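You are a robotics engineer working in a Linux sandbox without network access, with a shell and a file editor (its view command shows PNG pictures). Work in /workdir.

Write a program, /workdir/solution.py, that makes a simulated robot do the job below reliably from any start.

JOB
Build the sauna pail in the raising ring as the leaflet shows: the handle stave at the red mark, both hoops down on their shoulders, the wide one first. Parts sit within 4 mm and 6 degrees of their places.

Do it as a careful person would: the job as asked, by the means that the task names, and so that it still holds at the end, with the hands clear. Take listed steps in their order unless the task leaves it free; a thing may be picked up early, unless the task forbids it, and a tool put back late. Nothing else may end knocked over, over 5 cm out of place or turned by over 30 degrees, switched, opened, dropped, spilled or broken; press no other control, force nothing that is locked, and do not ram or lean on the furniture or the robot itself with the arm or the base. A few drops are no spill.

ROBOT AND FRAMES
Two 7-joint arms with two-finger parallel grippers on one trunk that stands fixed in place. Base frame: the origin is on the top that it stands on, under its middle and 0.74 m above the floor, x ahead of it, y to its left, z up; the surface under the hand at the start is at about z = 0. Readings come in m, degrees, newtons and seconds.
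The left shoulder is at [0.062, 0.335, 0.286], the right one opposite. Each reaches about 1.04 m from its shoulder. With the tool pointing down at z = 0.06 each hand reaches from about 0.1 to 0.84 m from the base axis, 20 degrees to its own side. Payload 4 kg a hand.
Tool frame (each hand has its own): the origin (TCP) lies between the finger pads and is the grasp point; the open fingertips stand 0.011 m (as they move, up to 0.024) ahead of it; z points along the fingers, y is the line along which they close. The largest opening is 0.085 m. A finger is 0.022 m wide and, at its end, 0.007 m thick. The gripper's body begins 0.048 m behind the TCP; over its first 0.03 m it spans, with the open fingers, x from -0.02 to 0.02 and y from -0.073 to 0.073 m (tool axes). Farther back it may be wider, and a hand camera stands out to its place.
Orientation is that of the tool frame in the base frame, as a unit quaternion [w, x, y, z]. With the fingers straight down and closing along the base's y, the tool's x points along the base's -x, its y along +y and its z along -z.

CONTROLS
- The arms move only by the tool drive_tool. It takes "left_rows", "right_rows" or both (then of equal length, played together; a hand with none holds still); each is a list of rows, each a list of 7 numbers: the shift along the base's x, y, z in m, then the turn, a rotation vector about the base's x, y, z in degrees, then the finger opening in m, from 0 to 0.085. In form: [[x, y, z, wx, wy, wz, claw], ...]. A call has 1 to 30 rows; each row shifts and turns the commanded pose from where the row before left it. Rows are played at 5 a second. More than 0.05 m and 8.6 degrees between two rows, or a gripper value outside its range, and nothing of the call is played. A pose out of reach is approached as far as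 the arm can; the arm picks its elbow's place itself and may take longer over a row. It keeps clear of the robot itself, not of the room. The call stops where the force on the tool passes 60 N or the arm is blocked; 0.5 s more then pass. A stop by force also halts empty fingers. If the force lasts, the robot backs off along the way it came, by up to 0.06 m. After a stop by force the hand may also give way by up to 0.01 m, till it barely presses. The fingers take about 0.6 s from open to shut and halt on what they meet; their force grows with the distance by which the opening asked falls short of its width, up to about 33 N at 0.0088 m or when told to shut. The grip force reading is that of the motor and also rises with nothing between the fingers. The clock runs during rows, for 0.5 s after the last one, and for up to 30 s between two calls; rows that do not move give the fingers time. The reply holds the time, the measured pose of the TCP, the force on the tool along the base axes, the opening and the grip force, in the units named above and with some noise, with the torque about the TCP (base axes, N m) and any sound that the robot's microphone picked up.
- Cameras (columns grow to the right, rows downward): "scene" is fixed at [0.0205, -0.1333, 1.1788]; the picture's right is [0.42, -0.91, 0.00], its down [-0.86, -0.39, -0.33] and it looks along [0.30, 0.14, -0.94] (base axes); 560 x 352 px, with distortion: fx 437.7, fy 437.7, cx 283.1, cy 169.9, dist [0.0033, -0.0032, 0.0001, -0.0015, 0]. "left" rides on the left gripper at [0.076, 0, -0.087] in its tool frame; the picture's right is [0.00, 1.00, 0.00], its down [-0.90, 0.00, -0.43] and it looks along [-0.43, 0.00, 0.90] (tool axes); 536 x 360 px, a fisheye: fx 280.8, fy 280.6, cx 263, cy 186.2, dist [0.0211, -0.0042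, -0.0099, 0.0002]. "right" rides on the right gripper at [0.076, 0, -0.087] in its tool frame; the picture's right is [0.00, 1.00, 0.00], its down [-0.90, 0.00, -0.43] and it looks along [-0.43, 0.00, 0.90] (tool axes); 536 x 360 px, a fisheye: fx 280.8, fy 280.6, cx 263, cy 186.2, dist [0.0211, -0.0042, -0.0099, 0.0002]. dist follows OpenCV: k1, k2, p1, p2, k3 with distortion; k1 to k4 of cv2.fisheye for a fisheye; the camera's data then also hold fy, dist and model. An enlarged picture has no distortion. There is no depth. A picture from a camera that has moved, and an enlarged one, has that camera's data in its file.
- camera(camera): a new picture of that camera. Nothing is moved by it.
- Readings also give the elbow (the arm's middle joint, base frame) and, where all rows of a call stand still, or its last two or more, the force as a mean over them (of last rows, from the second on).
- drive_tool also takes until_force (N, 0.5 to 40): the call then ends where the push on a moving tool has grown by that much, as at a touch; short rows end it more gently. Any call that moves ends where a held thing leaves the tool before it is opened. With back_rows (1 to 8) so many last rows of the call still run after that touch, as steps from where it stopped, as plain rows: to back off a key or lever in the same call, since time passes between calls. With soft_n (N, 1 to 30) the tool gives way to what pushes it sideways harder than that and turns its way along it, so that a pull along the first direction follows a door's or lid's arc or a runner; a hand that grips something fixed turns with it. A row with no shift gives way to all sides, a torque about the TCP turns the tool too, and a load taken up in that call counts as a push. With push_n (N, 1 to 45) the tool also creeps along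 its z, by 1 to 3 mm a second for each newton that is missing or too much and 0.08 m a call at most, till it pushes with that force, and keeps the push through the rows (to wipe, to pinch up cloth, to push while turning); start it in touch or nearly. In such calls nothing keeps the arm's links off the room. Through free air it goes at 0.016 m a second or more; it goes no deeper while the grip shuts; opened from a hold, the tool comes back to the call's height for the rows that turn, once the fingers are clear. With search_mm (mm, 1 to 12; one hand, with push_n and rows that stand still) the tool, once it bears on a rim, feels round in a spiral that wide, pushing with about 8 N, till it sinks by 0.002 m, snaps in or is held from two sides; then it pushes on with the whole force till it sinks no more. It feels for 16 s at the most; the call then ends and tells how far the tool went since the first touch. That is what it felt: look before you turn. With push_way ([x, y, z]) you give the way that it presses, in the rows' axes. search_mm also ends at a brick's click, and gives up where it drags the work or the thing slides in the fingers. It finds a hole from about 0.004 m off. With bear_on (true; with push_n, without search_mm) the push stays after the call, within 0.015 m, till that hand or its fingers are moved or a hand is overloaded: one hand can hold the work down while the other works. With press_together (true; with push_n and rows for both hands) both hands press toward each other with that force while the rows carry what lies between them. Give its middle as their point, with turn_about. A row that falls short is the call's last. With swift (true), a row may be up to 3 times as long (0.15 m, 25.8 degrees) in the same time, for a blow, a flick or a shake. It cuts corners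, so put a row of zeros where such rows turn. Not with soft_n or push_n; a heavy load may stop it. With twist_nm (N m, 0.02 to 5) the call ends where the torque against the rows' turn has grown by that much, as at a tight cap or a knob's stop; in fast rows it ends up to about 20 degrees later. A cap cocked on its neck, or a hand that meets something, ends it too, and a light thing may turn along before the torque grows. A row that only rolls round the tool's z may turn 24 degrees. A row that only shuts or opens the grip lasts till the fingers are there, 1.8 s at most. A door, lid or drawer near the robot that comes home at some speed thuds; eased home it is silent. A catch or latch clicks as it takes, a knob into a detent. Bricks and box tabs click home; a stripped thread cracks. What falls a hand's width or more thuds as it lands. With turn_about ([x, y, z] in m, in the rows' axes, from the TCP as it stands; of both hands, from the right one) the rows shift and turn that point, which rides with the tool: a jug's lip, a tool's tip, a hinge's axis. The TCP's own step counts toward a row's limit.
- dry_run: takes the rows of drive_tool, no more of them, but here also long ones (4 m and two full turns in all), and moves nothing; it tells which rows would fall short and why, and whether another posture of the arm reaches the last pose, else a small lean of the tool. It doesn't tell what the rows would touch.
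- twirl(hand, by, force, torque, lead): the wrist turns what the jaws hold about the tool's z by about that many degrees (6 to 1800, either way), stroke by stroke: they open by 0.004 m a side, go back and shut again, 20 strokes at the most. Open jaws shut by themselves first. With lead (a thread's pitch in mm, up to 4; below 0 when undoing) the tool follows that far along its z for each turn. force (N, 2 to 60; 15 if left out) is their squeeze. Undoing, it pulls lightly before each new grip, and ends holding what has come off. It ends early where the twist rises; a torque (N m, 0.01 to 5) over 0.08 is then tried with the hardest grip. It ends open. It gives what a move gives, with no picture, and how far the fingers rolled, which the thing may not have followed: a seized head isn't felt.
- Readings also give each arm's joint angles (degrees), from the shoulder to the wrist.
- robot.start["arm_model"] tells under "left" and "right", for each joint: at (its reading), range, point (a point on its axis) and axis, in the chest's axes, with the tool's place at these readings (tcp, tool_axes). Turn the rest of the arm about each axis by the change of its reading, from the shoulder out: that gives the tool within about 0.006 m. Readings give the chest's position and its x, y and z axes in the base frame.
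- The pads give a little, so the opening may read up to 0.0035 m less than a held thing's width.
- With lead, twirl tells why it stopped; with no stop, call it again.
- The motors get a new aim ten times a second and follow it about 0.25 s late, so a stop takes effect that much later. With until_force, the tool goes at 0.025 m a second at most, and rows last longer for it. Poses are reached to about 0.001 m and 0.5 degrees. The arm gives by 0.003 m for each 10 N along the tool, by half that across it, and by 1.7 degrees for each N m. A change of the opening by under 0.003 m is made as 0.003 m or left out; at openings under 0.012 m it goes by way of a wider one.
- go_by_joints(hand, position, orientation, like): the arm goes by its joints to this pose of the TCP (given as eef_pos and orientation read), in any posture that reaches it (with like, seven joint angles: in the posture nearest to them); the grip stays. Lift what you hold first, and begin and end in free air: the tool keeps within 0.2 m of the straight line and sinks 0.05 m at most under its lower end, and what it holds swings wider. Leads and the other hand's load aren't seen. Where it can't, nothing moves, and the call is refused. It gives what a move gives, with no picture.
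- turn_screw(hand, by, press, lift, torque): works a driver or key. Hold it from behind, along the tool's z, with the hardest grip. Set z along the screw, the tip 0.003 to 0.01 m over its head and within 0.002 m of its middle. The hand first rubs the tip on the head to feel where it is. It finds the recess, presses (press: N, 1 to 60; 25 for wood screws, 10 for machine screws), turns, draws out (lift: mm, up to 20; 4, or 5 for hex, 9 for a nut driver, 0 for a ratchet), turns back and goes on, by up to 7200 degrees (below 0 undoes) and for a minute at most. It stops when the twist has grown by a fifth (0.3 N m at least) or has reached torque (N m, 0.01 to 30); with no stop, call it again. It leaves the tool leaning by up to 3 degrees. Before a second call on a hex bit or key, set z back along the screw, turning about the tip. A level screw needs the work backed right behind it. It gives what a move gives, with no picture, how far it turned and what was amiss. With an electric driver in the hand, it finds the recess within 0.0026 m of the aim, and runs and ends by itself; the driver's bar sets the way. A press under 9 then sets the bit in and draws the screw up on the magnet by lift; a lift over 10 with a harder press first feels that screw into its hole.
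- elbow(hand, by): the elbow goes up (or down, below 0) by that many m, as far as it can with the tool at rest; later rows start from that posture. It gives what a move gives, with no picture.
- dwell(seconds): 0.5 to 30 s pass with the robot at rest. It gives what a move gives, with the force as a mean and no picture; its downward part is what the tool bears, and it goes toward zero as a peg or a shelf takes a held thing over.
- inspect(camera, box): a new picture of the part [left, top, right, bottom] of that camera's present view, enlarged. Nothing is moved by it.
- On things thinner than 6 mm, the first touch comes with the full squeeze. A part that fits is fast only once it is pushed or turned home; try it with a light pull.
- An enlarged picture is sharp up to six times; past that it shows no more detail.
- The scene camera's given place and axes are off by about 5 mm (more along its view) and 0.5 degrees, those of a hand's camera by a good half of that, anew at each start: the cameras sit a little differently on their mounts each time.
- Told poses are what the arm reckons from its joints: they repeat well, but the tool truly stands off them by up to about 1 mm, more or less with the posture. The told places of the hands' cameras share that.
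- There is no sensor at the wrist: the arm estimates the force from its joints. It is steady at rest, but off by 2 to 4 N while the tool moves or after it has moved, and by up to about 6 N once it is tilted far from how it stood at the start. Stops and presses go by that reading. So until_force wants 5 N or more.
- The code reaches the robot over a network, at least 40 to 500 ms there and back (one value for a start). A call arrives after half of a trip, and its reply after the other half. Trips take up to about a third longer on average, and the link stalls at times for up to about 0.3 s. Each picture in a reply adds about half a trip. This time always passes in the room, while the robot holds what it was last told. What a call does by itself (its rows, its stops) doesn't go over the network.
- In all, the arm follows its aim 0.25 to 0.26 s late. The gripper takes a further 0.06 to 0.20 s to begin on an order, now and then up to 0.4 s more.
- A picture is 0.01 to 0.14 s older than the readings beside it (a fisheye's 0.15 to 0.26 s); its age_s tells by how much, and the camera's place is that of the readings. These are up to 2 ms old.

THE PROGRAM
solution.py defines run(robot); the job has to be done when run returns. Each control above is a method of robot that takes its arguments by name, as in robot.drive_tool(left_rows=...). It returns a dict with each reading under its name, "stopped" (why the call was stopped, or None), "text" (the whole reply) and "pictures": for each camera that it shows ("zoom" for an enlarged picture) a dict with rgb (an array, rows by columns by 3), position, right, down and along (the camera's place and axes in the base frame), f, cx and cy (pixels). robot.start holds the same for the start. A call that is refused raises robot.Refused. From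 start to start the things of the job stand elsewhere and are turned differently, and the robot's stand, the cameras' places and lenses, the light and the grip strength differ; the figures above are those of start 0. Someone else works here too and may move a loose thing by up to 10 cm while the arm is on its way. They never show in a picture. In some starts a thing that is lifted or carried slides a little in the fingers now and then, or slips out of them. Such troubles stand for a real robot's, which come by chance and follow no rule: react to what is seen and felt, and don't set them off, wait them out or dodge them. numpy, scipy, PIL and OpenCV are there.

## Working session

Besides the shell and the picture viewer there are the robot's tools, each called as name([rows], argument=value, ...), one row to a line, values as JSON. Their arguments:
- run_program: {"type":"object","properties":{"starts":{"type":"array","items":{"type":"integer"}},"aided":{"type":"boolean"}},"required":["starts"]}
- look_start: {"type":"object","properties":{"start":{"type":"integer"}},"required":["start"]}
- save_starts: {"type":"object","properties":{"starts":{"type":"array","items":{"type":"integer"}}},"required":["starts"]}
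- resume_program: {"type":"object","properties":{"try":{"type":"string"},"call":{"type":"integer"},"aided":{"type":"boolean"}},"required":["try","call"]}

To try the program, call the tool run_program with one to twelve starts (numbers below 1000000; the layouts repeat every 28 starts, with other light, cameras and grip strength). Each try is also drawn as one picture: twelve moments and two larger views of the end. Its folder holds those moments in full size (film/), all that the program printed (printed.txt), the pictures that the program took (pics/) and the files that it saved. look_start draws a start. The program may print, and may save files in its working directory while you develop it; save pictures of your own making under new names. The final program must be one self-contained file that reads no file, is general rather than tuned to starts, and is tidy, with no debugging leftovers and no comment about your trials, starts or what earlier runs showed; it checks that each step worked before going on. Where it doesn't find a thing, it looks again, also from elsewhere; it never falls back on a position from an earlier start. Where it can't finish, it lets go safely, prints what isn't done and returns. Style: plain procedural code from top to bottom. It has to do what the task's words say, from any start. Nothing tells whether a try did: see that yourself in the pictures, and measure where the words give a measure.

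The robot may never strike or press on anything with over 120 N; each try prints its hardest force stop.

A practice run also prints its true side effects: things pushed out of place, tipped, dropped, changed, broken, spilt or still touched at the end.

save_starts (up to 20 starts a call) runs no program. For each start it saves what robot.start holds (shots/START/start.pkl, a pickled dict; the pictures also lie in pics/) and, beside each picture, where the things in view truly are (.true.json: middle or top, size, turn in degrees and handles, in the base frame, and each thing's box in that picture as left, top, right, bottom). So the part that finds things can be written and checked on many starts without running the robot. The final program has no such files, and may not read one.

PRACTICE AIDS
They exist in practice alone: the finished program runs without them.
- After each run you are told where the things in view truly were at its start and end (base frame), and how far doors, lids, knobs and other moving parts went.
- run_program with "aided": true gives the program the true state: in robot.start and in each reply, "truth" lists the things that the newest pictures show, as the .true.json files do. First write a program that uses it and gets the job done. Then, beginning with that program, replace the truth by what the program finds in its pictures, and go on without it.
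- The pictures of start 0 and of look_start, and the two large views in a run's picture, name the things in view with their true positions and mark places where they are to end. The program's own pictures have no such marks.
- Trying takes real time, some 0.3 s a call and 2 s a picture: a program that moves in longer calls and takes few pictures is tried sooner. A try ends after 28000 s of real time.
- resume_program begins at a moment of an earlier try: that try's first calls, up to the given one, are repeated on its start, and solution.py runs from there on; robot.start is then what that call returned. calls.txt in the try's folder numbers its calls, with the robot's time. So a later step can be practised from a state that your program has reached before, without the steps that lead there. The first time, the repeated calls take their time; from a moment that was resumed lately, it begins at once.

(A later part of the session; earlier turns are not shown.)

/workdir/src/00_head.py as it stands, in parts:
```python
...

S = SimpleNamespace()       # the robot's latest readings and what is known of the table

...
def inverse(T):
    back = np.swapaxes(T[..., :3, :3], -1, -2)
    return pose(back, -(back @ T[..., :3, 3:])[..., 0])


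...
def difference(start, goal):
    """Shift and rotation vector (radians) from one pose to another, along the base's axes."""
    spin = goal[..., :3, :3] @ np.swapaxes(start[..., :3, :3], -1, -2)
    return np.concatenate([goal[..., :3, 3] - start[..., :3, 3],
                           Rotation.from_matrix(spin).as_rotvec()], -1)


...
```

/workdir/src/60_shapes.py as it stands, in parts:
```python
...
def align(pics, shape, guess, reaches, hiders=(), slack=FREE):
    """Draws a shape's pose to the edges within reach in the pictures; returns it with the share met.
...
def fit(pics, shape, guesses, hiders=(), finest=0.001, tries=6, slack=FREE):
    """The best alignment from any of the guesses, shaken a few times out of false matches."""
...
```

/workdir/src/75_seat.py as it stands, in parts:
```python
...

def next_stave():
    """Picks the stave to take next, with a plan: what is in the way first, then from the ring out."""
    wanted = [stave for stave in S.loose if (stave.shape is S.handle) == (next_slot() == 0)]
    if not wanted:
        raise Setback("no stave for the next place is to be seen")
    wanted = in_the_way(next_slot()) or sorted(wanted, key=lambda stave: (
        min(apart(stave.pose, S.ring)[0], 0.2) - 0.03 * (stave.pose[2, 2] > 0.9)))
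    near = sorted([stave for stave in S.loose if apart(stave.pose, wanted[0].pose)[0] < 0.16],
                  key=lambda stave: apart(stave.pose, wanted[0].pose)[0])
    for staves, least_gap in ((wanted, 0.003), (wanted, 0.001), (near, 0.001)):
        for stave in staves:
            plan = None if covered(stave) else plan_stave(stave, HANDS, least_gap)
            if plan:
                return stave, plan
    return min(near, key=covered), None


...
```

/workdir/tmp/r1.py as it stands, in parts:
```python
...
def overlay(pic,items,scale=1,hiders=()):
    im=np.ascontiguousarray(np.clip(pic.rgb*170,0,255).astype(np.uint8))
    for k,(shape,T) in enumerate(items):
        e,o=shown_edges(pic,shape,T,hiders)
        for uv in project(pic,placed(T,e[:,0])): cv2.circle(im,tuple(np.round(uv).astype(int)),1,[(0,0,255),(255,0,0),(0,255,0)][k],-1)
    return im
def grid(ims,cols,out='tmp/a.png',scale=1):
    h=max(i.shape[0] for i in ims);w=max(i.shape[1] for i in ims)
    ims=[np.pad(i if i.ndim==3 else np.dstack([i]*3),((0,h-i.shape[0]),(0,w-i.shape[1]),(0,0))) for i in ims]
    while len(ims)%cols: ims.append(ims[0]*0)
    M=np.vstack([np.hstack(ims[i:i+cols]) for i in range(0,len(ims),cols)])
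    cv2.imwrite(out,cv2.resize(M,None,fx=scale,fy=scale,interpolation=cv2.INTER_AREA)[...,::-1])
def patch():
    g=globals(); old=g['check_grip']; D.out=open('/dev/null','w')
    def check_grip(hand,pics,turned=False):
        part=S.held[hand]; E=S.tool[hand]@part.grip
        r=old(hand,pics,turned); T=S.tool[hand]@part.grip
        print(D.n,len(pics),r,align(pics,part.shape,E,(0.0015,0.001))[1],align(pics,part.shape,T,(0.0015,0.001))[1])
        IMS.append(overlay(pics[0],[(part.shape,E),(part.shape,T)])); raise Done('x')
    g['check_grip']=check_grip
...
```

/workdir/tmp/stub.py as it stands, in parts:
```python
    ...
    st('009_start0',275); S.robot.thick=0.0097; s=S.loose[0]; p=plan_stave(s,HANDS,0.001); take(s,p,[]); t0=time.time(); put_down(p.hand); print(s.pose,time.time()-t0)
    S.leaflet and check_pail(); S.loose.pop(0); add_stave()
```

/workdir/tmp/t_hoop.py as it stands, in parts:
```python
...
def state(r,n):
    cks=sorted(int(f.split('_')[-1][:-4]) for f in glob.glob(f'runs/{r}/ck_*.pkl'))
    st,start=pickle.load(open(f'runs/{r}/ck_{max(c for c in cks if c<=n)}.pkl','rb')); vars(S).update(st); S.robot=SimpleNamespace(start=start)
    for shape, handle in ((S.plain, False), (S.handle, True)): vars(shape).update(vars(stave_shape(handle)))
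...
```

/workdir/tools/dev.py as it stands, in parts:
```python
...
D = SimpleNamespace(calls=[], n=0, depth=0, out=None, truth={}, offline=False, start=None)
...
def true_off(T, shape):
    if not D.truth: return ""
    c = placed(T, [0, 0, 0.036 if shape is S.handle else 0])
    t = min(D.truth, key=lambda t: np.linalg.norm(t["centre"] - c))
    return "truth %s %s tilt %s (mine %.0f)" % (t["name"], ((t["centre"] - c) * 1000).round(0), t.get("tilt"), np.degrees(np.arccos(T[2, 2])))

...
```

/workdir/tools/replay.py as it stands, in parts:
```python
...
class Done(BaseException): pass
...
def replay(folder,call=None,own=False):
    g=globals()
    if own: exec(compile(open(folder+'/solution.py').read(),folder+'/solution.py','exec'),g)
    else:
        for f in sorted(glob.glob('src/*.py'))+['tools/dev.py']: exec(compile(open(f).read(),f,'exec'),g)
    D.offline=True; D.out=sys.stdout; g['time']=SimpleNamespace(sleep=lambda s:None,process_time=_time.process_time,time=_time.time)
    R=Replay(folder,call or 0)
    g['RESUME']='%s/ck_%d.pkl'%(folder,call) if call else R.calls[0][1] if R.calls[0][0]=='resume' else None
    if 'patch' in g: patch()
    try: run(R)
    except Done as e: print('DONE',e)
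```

```bash
cd /workdir && cat > tools/grab.py <<'E'
# grab(run, call, fn): replays own code up to function fn at that call; returns its args (state is left in S)
exec(open('/workdir/tmp/r1.py').read().split("def patch")[0])
def grab(r,call,fn):
    g=globals(); box=[]
    def patch():
        D.out=open('/dev/null','w'); old=g[fn]
        def f(*a,**k):
            if D.n>=call: box.append(a); g[fn]=old; raise Done('')
            return old(*a,**k)
        g[fn]=f
    g['patch']=patch
    cks=[int(f.split('_')[-1][:-4]) for f in glob.glob(f'runs/{r}/ck_*.pkl')]
    c=max([c for c in cks if c<call or (c==call and fn in('next_stave','add_stave'))],default=None)
    import io,contextlib
    with contextlib.redirect_stdout(io.StringIO()): replay('runs/'+r,c,True)
    return box[0]
def newcode():
    keep=S
    for f in sorted(glob.glob('src/*.py')): exec(compile(open(f).read().replace('S = SimpleNamespace() ','S = S '),f,'exec'),globals())
E
cat > tmp/g1.py <<'E'
exec(open('tools/grab.py').read())
ims=[]
for r,c in (('010_start30',232),('010_start32',271),('010_start32',524),('010_start34',271),('010_start34',330),('010_start38',490),('010_start38',655)):
    a=grab(r,c,'check_grip'); hand,pics=a[:2]; part=S.held[hand]; E=S.tool[hand]@a[2][0]
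    T,share=fit(pics,part.shape,S.tool[hand]@a[2])
    print(r,c,len(pics),'free %.2f'%share,(difference(np.eye(4),inverse(E)@T)*[1e3,1e3,1e3,57,57,57]).round(1),true_off(E,part.shape),[round(align([p],part.shape,T,(0.0015,0.001))[1],2) for p in pics])
    ims+=[overlay(p,[(part.shape,E)]) for p in pics]
grid(ims,5,scale=0.55)
E
OMP_NUM_THREADS=1 python3 tmp/g1.py
```

```text
010_start30 232 2 free 0.31 [  2.5   0.2  -7.7 178.3 -11.4  -4. ] truth pail stave [-10. -13. -17.] tilt 70 (mine 71) [np.float64(0.47), np.float64(0.17)]
010_start32 271 2 free 0.36 [ 0.7  1.9 -0.3 -2.5 -0.1 -0.7] truth pail stave [-0. -1. -1.] tilt 0 (mine 4) [np.float64(0.5), np.float64(0.29)]
010_start32 524 2 free 0.15 [-4.1  2.4  3.   0.1  0.5 -0.3] truth wide hoop [ -2.  -7. -22.] tilt 19 (mine 6) [np.float64(0.17), np.float64(0.14)]
010_start34 271 2 free 0.33 [-0.5 -4.8  1.9  1.4  0.7  2.5] truth pail stave [-1. -0. -0.] tilt 0 (mine 4) [np.float64(0.45), np.float64(0.21)]
010_start34 330 2 free 0.38 [  -3.2    5.3    1.9   -0.     0.9 -169.2] truth pail stave [-0. -0.  0.] tilt 1 (mine 4) [np.float64(0.3), np.float64(0.43)]
010_start38 490 2 free 0.59 [ 0.8 -0.4 -0.1 -0.2  0.7  0.1] truth pail stave [ 1. -0. -0.] tilt 0 (mine 4) [np.float64(0.5), np.float64(0.66)]
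010_start38 655 2 free 0.11 [ 1.6 -0.1  1.7 -1.2  1.6  4.4] truth narrow hoop [ 5. -1.  8.] tilt 38 (mine 6) [np.float64(0.09), np.float64(0.15)]
```

View /workdir/tmp/a.png

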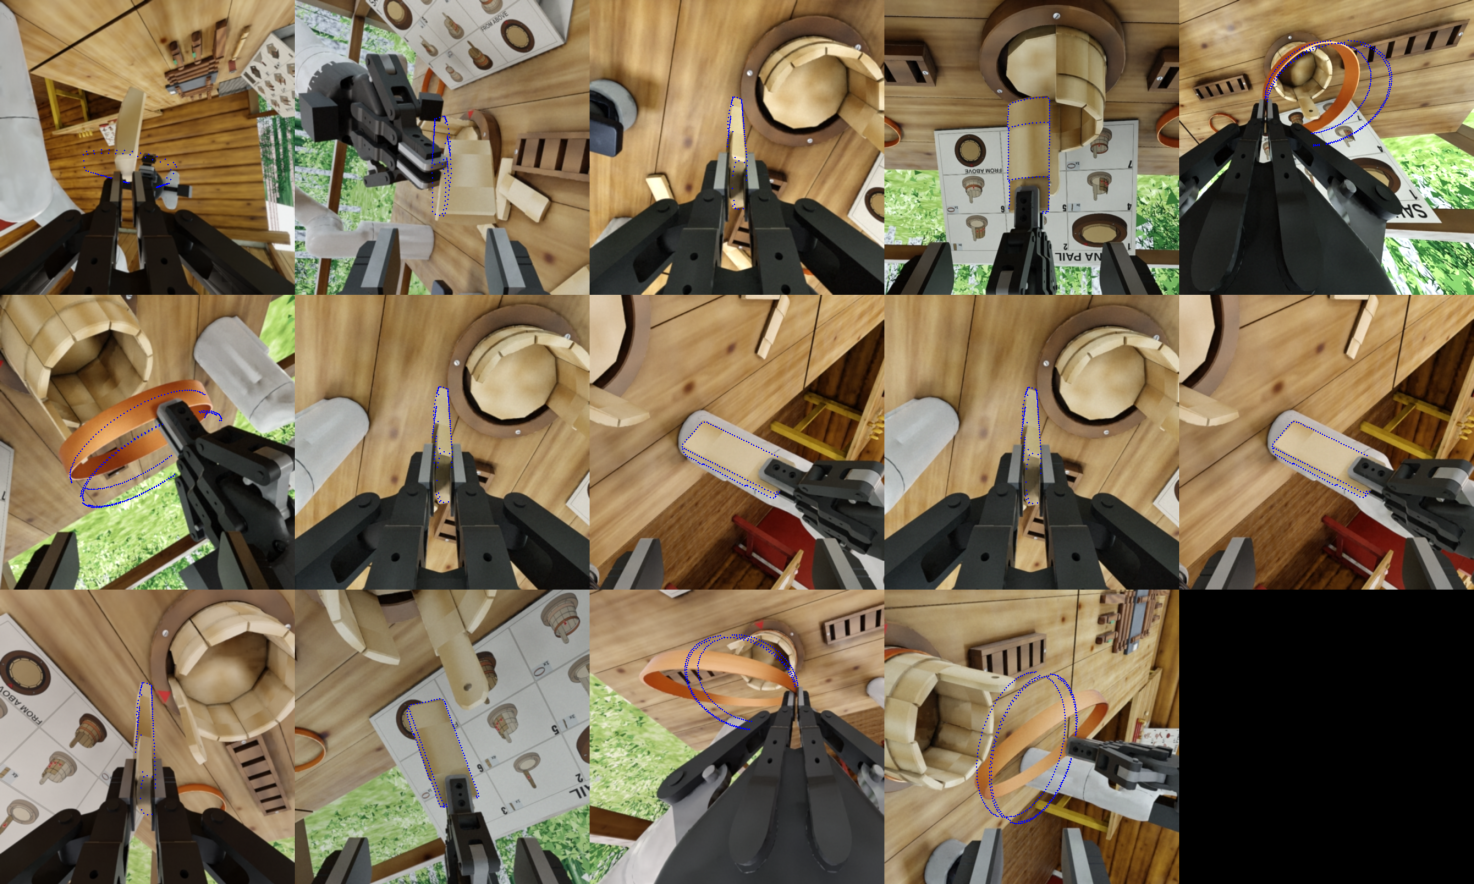

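```bash
cd /workdir && wc -l src/*.py tools/* && cat src/00_head.py src/10_arms.py
```

```text
   122 src/00_head.py
    94 src/10_arms.py
   135 src/20_collide.py
   149 src/30_move.py
   154 src/40_pictures.py
   107 src/50_ring.py
   150 src/60_shapes.py
   261 src/65_spot.py
   226 src/70_take.py
   253 src/75_seat.py
   138 src/80_hoops.py
    88 src/90_run.py
   109 tools/dev.py
     3 tools/ev.sh
     4 tools/f.sh
    19 tools/grab.py
    67 tools/mfit.py
    14 tools/mk.sh
    14 tools/mont.py
    42 tools/offline.py
    37 tools/replay.py
    11 tools/sub.py
    25 tools/traces.py
  2222 total
"""Builds the sauna pail in the raising ring.

The hand cameras find the ring, the staves and the hoops. A standing stave is taken by its top;
a lying one is lifted by its edges and passed to the other hand. The staves go into the groove
one after another, starting with the handle stave at the red mark; then the hoops are put on.
All lengths are in metres, and poses are 4 x 4 matrices in the base frame.
"""
import time
from types import SimpleNamespace

import cv2
import numpy as np
from scipy import ndimage
from scipy.optimize import least_squares
from scipy.spatial import ConvexHull
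from scipy.spatial.transform import Rotation

HANDS = ("left", "right")
OTHER = {"left": "right", "right": "left"}
SIDE = {"left": 1, "right": -1}
OPEN = 0.085
EMPTY = 0.0015              # shut fingers that read less than this hold nothing

STAVES = 11
SECTOR = 360.0 / STAVES
LEAN = 4.0                  # of a stave's inner face towards the pail's axis, degrees
HALF_LENGTH = 0.0575        # from a stave's origin to its foot
STAVE_RADIUS = 0.0668       # from the pail's axis to a stave's origin
GROOVE_FLOOR = 0.012
PAIL_TOP = GROOVE_FLOOR + 2 * HALF_LENGTH
SHOULDERS = (0.030, 0.084)  # above a stave's foot
RING_TOP = 0.032
RING_OUTER = 0.101
RACK_FLOOR = 0.008
RACK_TOP = 0.026
HOOP_WALL = 0.0018
RAIL_TOP = 0.28

S = SimpleNamespace()       # the robot's latest readings and what is known of the table


class Setback(Exception):
    """A step did not work out."""


# ---------------------------------------------------------------- poses

def unit(v):
    v = np.asarray(v, float)
    return v / np.maximum(np.linalg.norm(v, axis=-1, keepdims=True), 1e-12)


def combinations(*choices):
    """Every combination of the choices, as one row for each of them."""
    return np.array(np.meshgrid(*choices, indexing="ij"), float).reshape(len(choices), -1)


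def pose(rotation, position):
    rotation, position = np.asarray(rotation, float), np.asarray(position, float)
    T = np.zeros(np.broadcast_shapes(rotation.shape[:-2], position.shape[:-1]) + (4, 4))
    T[..., :3, :3], T[..., :3, 3], T[..., 3, 3] = rotation, position, 1.0
    return T


def shift(x=0.0, y=0.0, z=0.0):
    return pose(np.eye(3), np.stack(np.broadcast_arrays(x, y, z), -1))


def turn(axis, degrees):
    """The turn about the axis "x", "y" or "z"; degrees may be an array."""
    angle = np.radians(degrees)
    i, j = {"x": (1, 2), "y": (2, 0), "z": (0, 1)}[axis]
    T = np.tile(np.eye(4), np.shape(angle) + (1, 1))
    T[..., i, i] = T[..., j, j] = np.cos(angle)
    T[..., j, i], T[..., i, j] = np.sin(angle), -np.sin(angle)
    return T


def nudge(six):
    """The pose for a shift and a rotation vector in radians."""
    return pose(Rotation.from_rotvec(six[..., 3:]).as_matrix(), six[..., :3])


def inverse(T):
    back = np.swapaxes(T[..., :3, :3], -1, -2)
    return pose(back, -(back @ T[..., :3, 3:])[..., 0])


def placed(T, points):
    return np.asarray(points) @ np.swapaxes(T[..., :3, :3], -1, -2) + (
        T[..., None, :3, 3] if np.ndim(points) > 1 else T[..., :3, 3])


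def facing(z, x, position):
    """The pose with this z axis and its x axis as near to x as can be."""
    z = unit(z)
    y = unit(np.cross(z, x))
    return pose(np.stack([np.cross(y, z), y, z], -1), position)


def heading(T):
    """Where a pose's x axis points, in degrees about the vertical."""
    return np.degrees(np.arctan2(T[..., 1, 0], T[..., 0, 0]))


def difference(start, goal):
    """Shift and rotation vector (radians) from one pose to another, along the base's axes."""
    spin = goal[..., :3, :3] @ np.swapaxes(start[..., :3, :3], -1, -2)
    return np.concatenate([goal[..., :3, 3] - start[..., :3, 3],
                           Rotation.from_matrix(spin).as_rotvec()], -1)


def apart(a, b):
    """Distance and angle in degrees between two poses."""
    d = difference(a, b)
    return np.linalg.norm(d[..., :3], axis=-1), np.degrees(np.linalg.norm(d[..., 3:], axis=-1))


SEATED = shift(STAVE_RADIUS, 0, HALF_LENGTH) @ turn("y", -LEAN)
TURNED_OVER = np.array([np.eye(4), turn("z", 180), turn("x", 180), turn("y", 180)])


# ---------------------------------------------------------------- the arms' kinematics

def arm_model(hand):
    """The arm's joints and tool as they stand with all readings at zero."""
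    told = S.robot.start["arm_model"][hand]
    points = np.array(told["point"] + [told["tcp"]]) + S.robot.start["chest position"]
    axes = np.array(told["axis"] + told["tool_axes"])
    for j, angle in enumerate(np.radians(told["at"])):
        back = Rotation.from_rotvec(-angle * unit(axes[j]))
        points[j + 1:] = back.apply(points[j + 1:] - points[j]) + points[j]
        axes[j + 1:] = back.apply(axes[j + 1:])
    axes = np.round(axes)
    return SimpleNamespace(points=points[:7], axes=axes[:7], signs=axes[:7].sum(1),
                           tool=pose(axes[7:].T, points[7]), limits=np.array(told["range"]))


def links(hand, joints):
    """For postures (n, 7): how each link is displaced from the zero posture (n, 7, 4, 4)."""
    arm = S.arms[hand]
    frames, T = [], np.eye(4)
    for j in range(7):
        step = turn("zy"[j % 2], arm.signs[j] * joints[:, j])
        step[:, :3, 3] = arm.points[j] - step[:, :3, :3] @ arm.points[j]
        T = T @ step
        frames.append(T)
    return np.stack(frames, 1)


def tool_poses(hand, joints):
    return links(hand, joints)[:, 6] @ S.arms[hand].tool


def joint_room(hand, joints):
    """Degrees from the nearest joint limit."""
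    limits = S.arms[hand].limits
    return np.minimum(joints - limits[:, 0], limits[:, 1] - joints).min(-1)


def settle(hand, joints, goals):
    """The postures nearest to these that reach the goals, and whether they do."""
    arm = S.arms[hand]
    for _ in range(7):
        frames = links(hand, joints)
        tool = frames[:, 6] @ arm.tool
        error = difference(tool, goals) * [1, 1, 1, 0.3, 0.3, 0.3]
        axes = (frames[..., :3, :3] @ arm.axes[..., None])[..., 0]
        points = (frames[..., :3, :3] @ arm.points[..., None])[..., 0] + frames[..., :3, 3]
        rates = np.concatenate([np.cross(axes, tool[:, None, :3, 3] - points), 0.3 * axes], -1)
        normal = np.swapaxes(rates, 1, 2) @ rates + 1e-4 * np.eye(6)
        step = (rates @ np.linalg.solve(normal, error[..., None]))[..., 0]
        joints = joints + np.clip(np.degrees(step), -20, 20)
    return joints, np.linalg.norm(error, axis=1) < 0.0005


def euler_pair(R):
    """Both z-y-z angle sets of rotations, in degrees, along a new last but one axis."""
    first = np.degrees(np.stack([np.arctan2(R[..., 1, 2], R[..., 0, 2]),
                                 np.arccos(np.clip(R[..., 2, 2], -1, 1)),
                                 np.arctan2(R[..., 2, 1], -R[..., 2, 0])], -1))
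    second = (first * [1, -1, 1] + [360, 180, 360]) % 360 - 180
    return np.stack([first, second], -2)


def postures(hand, goals):
    """Rough postures for tool poses (n, 4, 4): the goal's index, the joints and a strain."""
    arm = S.arms[hand]
    shoulder = np.r_[arm.points[0, :2], arm.points[1, 2]]
    upper, fore = arm.points[3, 2] - arm.points[1, 2], arm.points[5, 2] - arm.points[3, 2]
    line = goals[:, :3, 3] - (arm.tool[2, 3] - arm.points[5, 2]) * goals[:, :3, 2] - shoulder
    span = np.linalg.norm(line, axis=1)
    bend = np.degrees(np.arccos(np.clip((span**2 - upper**2 - fore**2) / (2 * upper * fore), -1, 1)))
    index = np.flatnonzero((bend > 14) & (bend < arm.limits[3, 1] - 2))
    swivel = np.arange(-180.0, 180.0, 15.0)
    index, swivel = np.repeat(index, len(swivel)), np.tile(swivel, len(index))
    lift = np.degrees(np.arccos((upper**2 + span[index]**2 - fore**2) / (2 * upper * span[index])))
    upper_arm = facing(line[index], [0, 0, -1], [0, 0, 0]) @ turn("z", swivel) @ turn("y", -lift)
    keep = upper_arm[:, 2, 2] > -0.1
    index, upper_arm = index[keep], upper_arm[keep]
    wrist = inverse(upper_arm @ turn("y", bend[index])) @ goals[index] @ inverse(arm.tool)
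    joints = np.zeros((len(index), 2, 2, 7))
    joints[..., :3] = euler_pair(upper_arm)[:, :, None]
    joints[..., 3] = bend[index, None, None]
    joints[..., 4:] = euler_pair(wrist)[:, None]
    joints, index = joints.reshape(-1, 7) * arm.signs, np.repeat(index, 4)
    room = joint_room(hand, joints)
    strain = (1.5 * (1 - np.repeat(upper_arm[:, 2, 2], 4)) + np.maximum(0, 22 - room) / 12
              + np.maximum(0, 15 - np.abs(joints[:, 5])) / 15 + 0.4 * (joints[:, 1] < 0))
    return index[room > 2], joints[room > 2], strain[room > 2]


def effort(start, joints):
    return np.linalg.norm((joints - start) * [1.3, 1.3, 1, 1, 0.7, 0.7, 0.5], axis=-1) / 150
```

```bash
cd /workdir && cat src/20_collide.py src/30_move.py
```

```text
# ---------------------------------------------------------------- clearances
# The robot is a set of balls (x, y, z, radius), the room a set of boxes (pose, half sizes).

def finger_reach(opening):
    """How far the fingertips stand ahead of the TCP."""
    return 0.024 - 0.0572 + np.sqrt(0.0572**2 - (opening / 2 - 0.0056)**2)


def hand_balls(opening):
    """The gripper with its camera, in the tool frame."""
    y, tip = opening / 2, finger_reach(opening)
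    finger = [(x, y + 0.0035, tip - back, 0.0036) for x in (-0.0075, 0, 0.0075) for back in (0.0036, 0.01)]
    finger += [(x, y + 0.007, tip - back, 0.007) for x in (-0.0045, 0.0045) for back in (0.014, 0.024, 0.034)]
    finger += [(0, y + 0.022, tip - 0.052, 0.014), (0, y / 2 + 0.043, tip / 2 - 0.066, 0.015),
               (0, 0.056, -0.083, 0.016), (0, y / 2 + 0.014, tip / 2 - 0.072, 0.02),
               (0, 0.03, -0.095, 0.022), (0.06, 0.025, -0.166, 0.029)]
    body = [(0, 0, -0.115, 0.04), (0, 0, -0.15, 0.042), (-0.04, 0, -0.099, 0.021),
            (-0.04, 0, -0.119, 0.021), (0.083, 0, -0.103, 0.025), (0.053, 0, -0.113, 0.013)]
    return np.vstack([finger, np.array(finger) * [1, -1, 1, 1], body])


def arm_balls(hand, frames):
    """The arm from its foot to its wrist (n, 21, 4)."""
    arm = S.arms[hand]
    height = arm.points[:, 2]
    parts = [(0, 0.04, 0.056), (0, 0.12, 0.052), (0, 0.2, 0.052), (1, height[1], 0.062)]
    parts += [(1, height[1] + z, 0.052) for z in (0.07, 0.13, 0.19)]
    parts += [(2, height[1] + z, 0.052) for z in (0.25, 0.305, 0.36)] + [(2, height[3], 0.062)]
    parts += [(3, height[3] + z, 0.05) for z in (0.06, 0.11, 0.16)]
    parts += [(4, height[3] + z, 0.044) for z in (0.21, 0.26)] + [(4, height[5], 0.052)]
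    parts += [(5, height[5] + z, 0.043) for z in (0.04, 0.075, 0.105, 0.135)]
    link, z, radius = np.array(parts).T
    points = np.c_[np.tile(arm.points[0, :2], (len(z), 1)), z, np.ones(len(z))]
    centres = (frames[:, link.astype(int)] @ points[..., None])[..., 0]
    centres[..., 3] = radius
    return centres


def mast_balls():
    up = np.arange(0.03, 1.0, 0.04)
    rod = np.c_[-0.2 * np.maximum(up - 0.11, 0), 0 * up, up, np.where(up < 0.12, 0.05, 0.03)]
    return np.vstack([rod, [(0.06, 0, 0.11, 0.035), (-0.13, 0, 0.92, 0.1)]])


def moved_balls(T, balls):
    centres = placed(T, balls[:, :3])
    return np.concatenate([centres, np.broadcast_to(balls[:, 3:], centres.shape[:-1] + (1,))], -1)


def box_gap(balls, boxes):
    """The least distance of each set of balls (n, m, 4) from the boxes."""
    gap = np.full(len(balls), 1.0)
    centres = balls[..., :3].reshape(-1, 3)
    low, high = centres.min(0) - 0.11, centres.max(0) + 0.11
    for T, half in boxes:
        extent = np.abs(T[:3, :3]) @ half
        if np.all(T[:3, 3] + extent > low) and np.all(T[:3, 3] - extent < high):
            out = np.abs((centres - T[:3, 3]) @ T[:3, :3]) - half
            deepest = np.maximum(np.maximum(out[:, 0], out[:, 1]), out[:, 2])
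            np.maximum(out, 0, out=out)
            distance = np.sqrt(np.einsum("ij,ij->i", out, out)) + np.minimum(deepest, 0)
            gap = np.minimum(gap, (distance.reshape(len(balls), -1) - balls[..., 3]).min(1))
    return gap


def ball_gap(a, b):
    """The least distance between sets of balls (n, m, 4) and (n or none, k, 4)."""
    squared = ((a[..., :3]**2).sum(-1)[..., None] + (b[..., :3]**2).sum(-1)[..., None, :]
               - 2 * a[..., :3] @ np.swapaxes(b[..., :3], -1, -2))
    return (np.sqrt(np.maximum(squared, 0)) - a[..., 3:] - b[..., None, :, 3]).min((-1, -2))


def whole_arm(hand, joints, tool_balls):
    """Balls of the arm and of the tool for postures (n, 7)."""
    frames = links(hand, joints)
    return arm_balls(hand, frames), moved_balls(frames[:, 6] @ S.arms[hand].tool, tool_balls)


def arm_at(hand, joints, tool_balls):
    """Balls of an arm and its tool in one posture, with a margin for the other arm to keep."""
    return np.concatenate(whole_arm(hand, joints[None], tool_balls), 1)[0] + [0, 0, 0, 0.01]


def standing_arm(hand):
    return arm_at(hand, S.joints[hand], carried_balls(hand))


def arm_gap(hand, joints, tool_balls, boxes, other, tool_margin=0.0):
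    """Clearance of postures from the boxes, the table, the mast, the arm itself and other balls.

    The tool counts as tool_margin farther from the boxes and the table than it is."""
    arm, tool = whole_arm(hand, joints, tool_balls)
    moving = np.concatenate([arm[:, 4:], tool], 1)
    return np.min([box_gap(arm[:, 4:], boxes), (arm[:, 4:, 2] - arm[:, 4:, 3]).min(1),
                   box_gap(tool, boxes) + tool_margin, (tool[..., 2] - tool[..., 3]).min(1) + tool_margin,
                   ball_gap(moving, np.vstack([mast_balls(), other])),
                   ball_gap(moving[:, 12:], arm[:, :8])], 0)


def carried_balls(hand):
    """The gripper and what it holds, in the tool frame."""
    balls, part = hand_balls(S.width[hand]), S.held[hand]
    return balls if part is None else np.vstack([balls, moved_balls(part.grip, part.shape.balls)])


def railings():
    """The railings, their post and the next bench, which bound the work place round the ring."""
    return [(S.ring @ shift(x, y), np.array(half)) for x, y, half in (
        (0, 0.8, (1, 0.195, RAIL_TOP)), (0.63, 0, (0.2, 1, RAIL_TOP)), (0.57, 0.72, (0.12, 0.12, 2)),
        (0, -0.9, (1, 0.2, RAIL_TOP)))]


def obstacles():
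    """What an arm must pass over on its way: a layer as high as a stave, and all that is higher."""
    if not S.leaflet:
        return [(shift(0.5), np.array([1.0, 1.5, RAIL_TOP - 0.01]))]
    handle = [stave for stave in S.loose + S.seated if stave.shape is S.handle]
    return [(shift(0.5), np.array([1.0, 1.5, PAIL_TOP]))] + railings() + S.leaflet + boxes_of(handle)


def not_staves():
    """Boxes in which no loose stave can be: the leaflet, the pail and the arms' feet."""
    feet = [(shift(*arm.points[0, :2], 0.15), np.array([0.045, 0.045, 0.15])) for arm in S.arms.values()]
    return S.leaflet + boxes_of(S.seated) + feet


def clutter(*ignored):
    """Boxes of all that is on and round the table, but for the ignored parts."""
    ring = [(S.ring @ turn("z", angle), np.array([RING_OUTER - 0.001, 0.021, RING_TOP]))
            for angle in np.arange(0, 180, 22.5)]
    parts = [part for part in S.loose + S.seated + S.hoops + list(S.racks.values())
             if part.pose is not None and not any(part is one for one in (*ignored, *S.held.values()))]
    return ring + railings() + S.leaflet + boxes_of(parts)


# ---------------------------------------------------------------- moving

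def zero_shift(hand, readings):
    """How the errors in the joints' zeros displace the tool from its told pose."""
    true, told = tool_poses(hand, np.array([readings + S.zeros[hand], readings]))
    return true @ inverse(told)


def note(reply):
    """Keeps the readings of a reply; returns why the call was stopped, if it was."""
    S.reply = reply
    for hand in HANDS:
        w, x, y, z = reply[hand + "_orientation"]
        readings = np.array(reply[hand + "_joint angles"], float)
        S.joints[hand] = readings + S.zeros[hand]
        S.tool[hand] = zero_shift(hand, readings) @ pose(Rotation.from_quat([x, y, z, w]).as_matrix(),
                                                         reply[hand + "_eef_pos"])
        S.width[hand] = reply[hand + "_grip_width"]
    return reply["stopped"]


def drive(hand, goal, step=0.02, **options):
    """Moves the tool along a straight line; returns why it was stopped, if it was."""
    way = difference(S.tool[hand], goal)
    way[3:] = np.degrees(way[3:])
    count = int(max(np.linalg.norm(way[:3]) / step, np.linalg.norm(way[3:]) / (250 * step))) + 1
    for done in range(0, count, 30):
        rows = [(way / count).tolist() + [S.claw[hand]]] * min(30, count - done)
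        stopped = note(S.robot.drive_tool(**{hand + "_rows": rows}, **options))
        if stopped:
            return stopped
    return None


def set_fingers(hand, opening):
    S.claw[hand] = float(opening)
    note(S.robot.drive_tool(**{hand + "_rows": [[0.0] * 6 + [S.claw[hand]]] * 2}))


def joint_path(hand, goal, roundabout):
    """Postures from the present one to the goal, with free straight lines between them."""
    start, balls = S.joints[hand], carried_balls(hand)
    boxes, other = obstacles(), standing_arm(OTHER[hand])
    ends = arm_gap(hand, np.array([start, goal]), balls, boxes, other, -0.01)

    def free(a, b):
        if roundabout and a is start and b is goal:
            return False
        line = np.linspace(a, b, int(np.abs(b - a).max() / 2.5) + 3)
        wanted = np.minimum(0.012, np.minimum(ends[0] - 0.003 + 0.15 * effort(start, line),
                                              ends[1] - 0.003 + 0.15 * effort(goal, line)))
        return all((arm_gap(hand, line[i::4], balls, boxes, other, -0.01) > wanted[i::4]).all()
                   for i in range(min(4, len(line))))

    if free(start, goal):
        return [goal]
    limits = S.arms[hand].limits
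    routes = [[start]], [[goal]]
    for attempt in range(250):
        side = attempt % 2
        base = start + S.random.random() * (goal - start) + S.random.normal(0, 12 + attempt / 5, 7)
        via = np.clip(base, limits[:, 0] + 6, limits[:, 1] - 6)
        near, far = (min(routes[k], key=lambda route: effort(route[-1], via)) for k in (side, 1 - side))
        if free(near[-1], via):
            routes[side].append(near + [via])
            if free(via, far[-1]):
                path = (near + [via] + far[::-1])[::1 - 2 * side]
                short = [path[0]]
                while len(path) > 1:
                    reach = next(k for k in range(len(path) - 1, 0, -1) if k == 1 or free(path[0], path[k]))
                    path = path[reach:]
                    short.append(path[0])
                return short[1:]
    raise Setback(f"no free way for the {hand} arm")


def swing(hand, goal, splits=2):
    """Goes straight to a posture, in halves if need be; returns whether the robot took the way."""
    line = tool_poses(hand, np.linspace(S.joints[hand], goal, 13) - S.zeros[hand])
    track, halfway = line[:, :3, 3], (S.joints[hand] + goal) / 2
    stray = np.linalg.norm(track - np.linspace(track[0], track[-1], 13), axis=1).max()
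    if stray > 0.12 or track[:, 2].min() < min(track[0, 2], track[-1, 2]) - 0.03:
        return swing(hand, halfway, splits) and swing(hand, goal, splits)
    x, y, z, w = Rotation.from_matrix(line[-1, :3, :3]).as_quat().tolist()
    try:
        reply = S.robot.go_by_joints(hand=hand, position=track[-1].tolist(),
                                     orientation=[w, x, y, z], like=(goal - S.zeros[hand]).tolist())
    except S.robot.Refused:
        return splits > 0 and swing(hand, halfway, splits - 1) and swing(hand, goal, splits - 1)
    stopped = note(reply)
    if stopped:
        raise Setback(f"the {hand} arm was stopped: {stopped}")
    return True


def travel(hand, goal):
    """Takes an arm to a posture by a free way, and by another one if the robot refuses that."""
    for attempt in range(5):
        if np.abs(goal - S.joints[hand]).max() < 1.0:
            return
        if all(swing(hand, posture) for posture in joint_path(hand, goal, attempt > 0)):
            return
    raise Setback(f"the {hand} arm refuses every way")


def choose(hand, sequences, costs, balls, boxes, other, tool_margin=0.0, start=None):
    """Picks from sequences of tool poses (n, k, 4, 4) a cheap one that the arm can follow freely.

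    Returns its index, its postures (k, 7) and its whole cost, or None."""
    if not len(sequences):
        return None
    index, joints, strain = postures(hand, sequences[:, -1])
    total = np.asarray(costs)[index] + strain + effort(S.joints[hand] if start is None else start, joints)
    order = np.argsort(total)[:1500]
    for first in range(0, len(order), 100):
        batch = order[first:first + 100]
        posture, good, track = joints[batch], np.ones(len(batch), bool), []
        for k in reversed(range(sequences.shape[1])):
            posture, reached = settle(hand, posture, sequences[index[batch], k])
            good &= reached & (joint_room(hand, posture) > 3)
            if good.any():
                good[good] = arm_gap(hand, posture[good], balls, boxes, other, tool_margin) > 0.015
            track.insert(0, posture)
        if good.any():
            best = np.argmax(good)
            return index[batch[best]], np.array(track)[:, best], total[batch[best]]
    return None


def park(hand):
    """Takes an arm up and out to its own side."""
    if hand not in S.parked:
        poses = shift(0.36, 0.5 * SIDE[hand], 0.45) @ turn("z", np.arange(0.0, 360.0, 30.0)) @ turn("y", 180)
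        S.parked[hand] = choose(hand, poses[:, None], np.zeros(12), hand_balls(OPEN), [], mast_balls())[1][0]
    if np.abs(S.joints[hand] - S.parked[hand]).max() > 10:
        travel(hand, S.parked[hand])


def parked_arm(hand):
    return arm_at(hand, S.parked[hand], hand_balls(OPEN))


def feel_to(hand, goal, force=15):
    """Moves the tool gently to where nothing should be in its way."""
    stopped = drive(hand, goal, 0.005, until_force=force)
    if stopped:
        raise Setback(f"the {hand} hand met something on its way: {stopped}")
```

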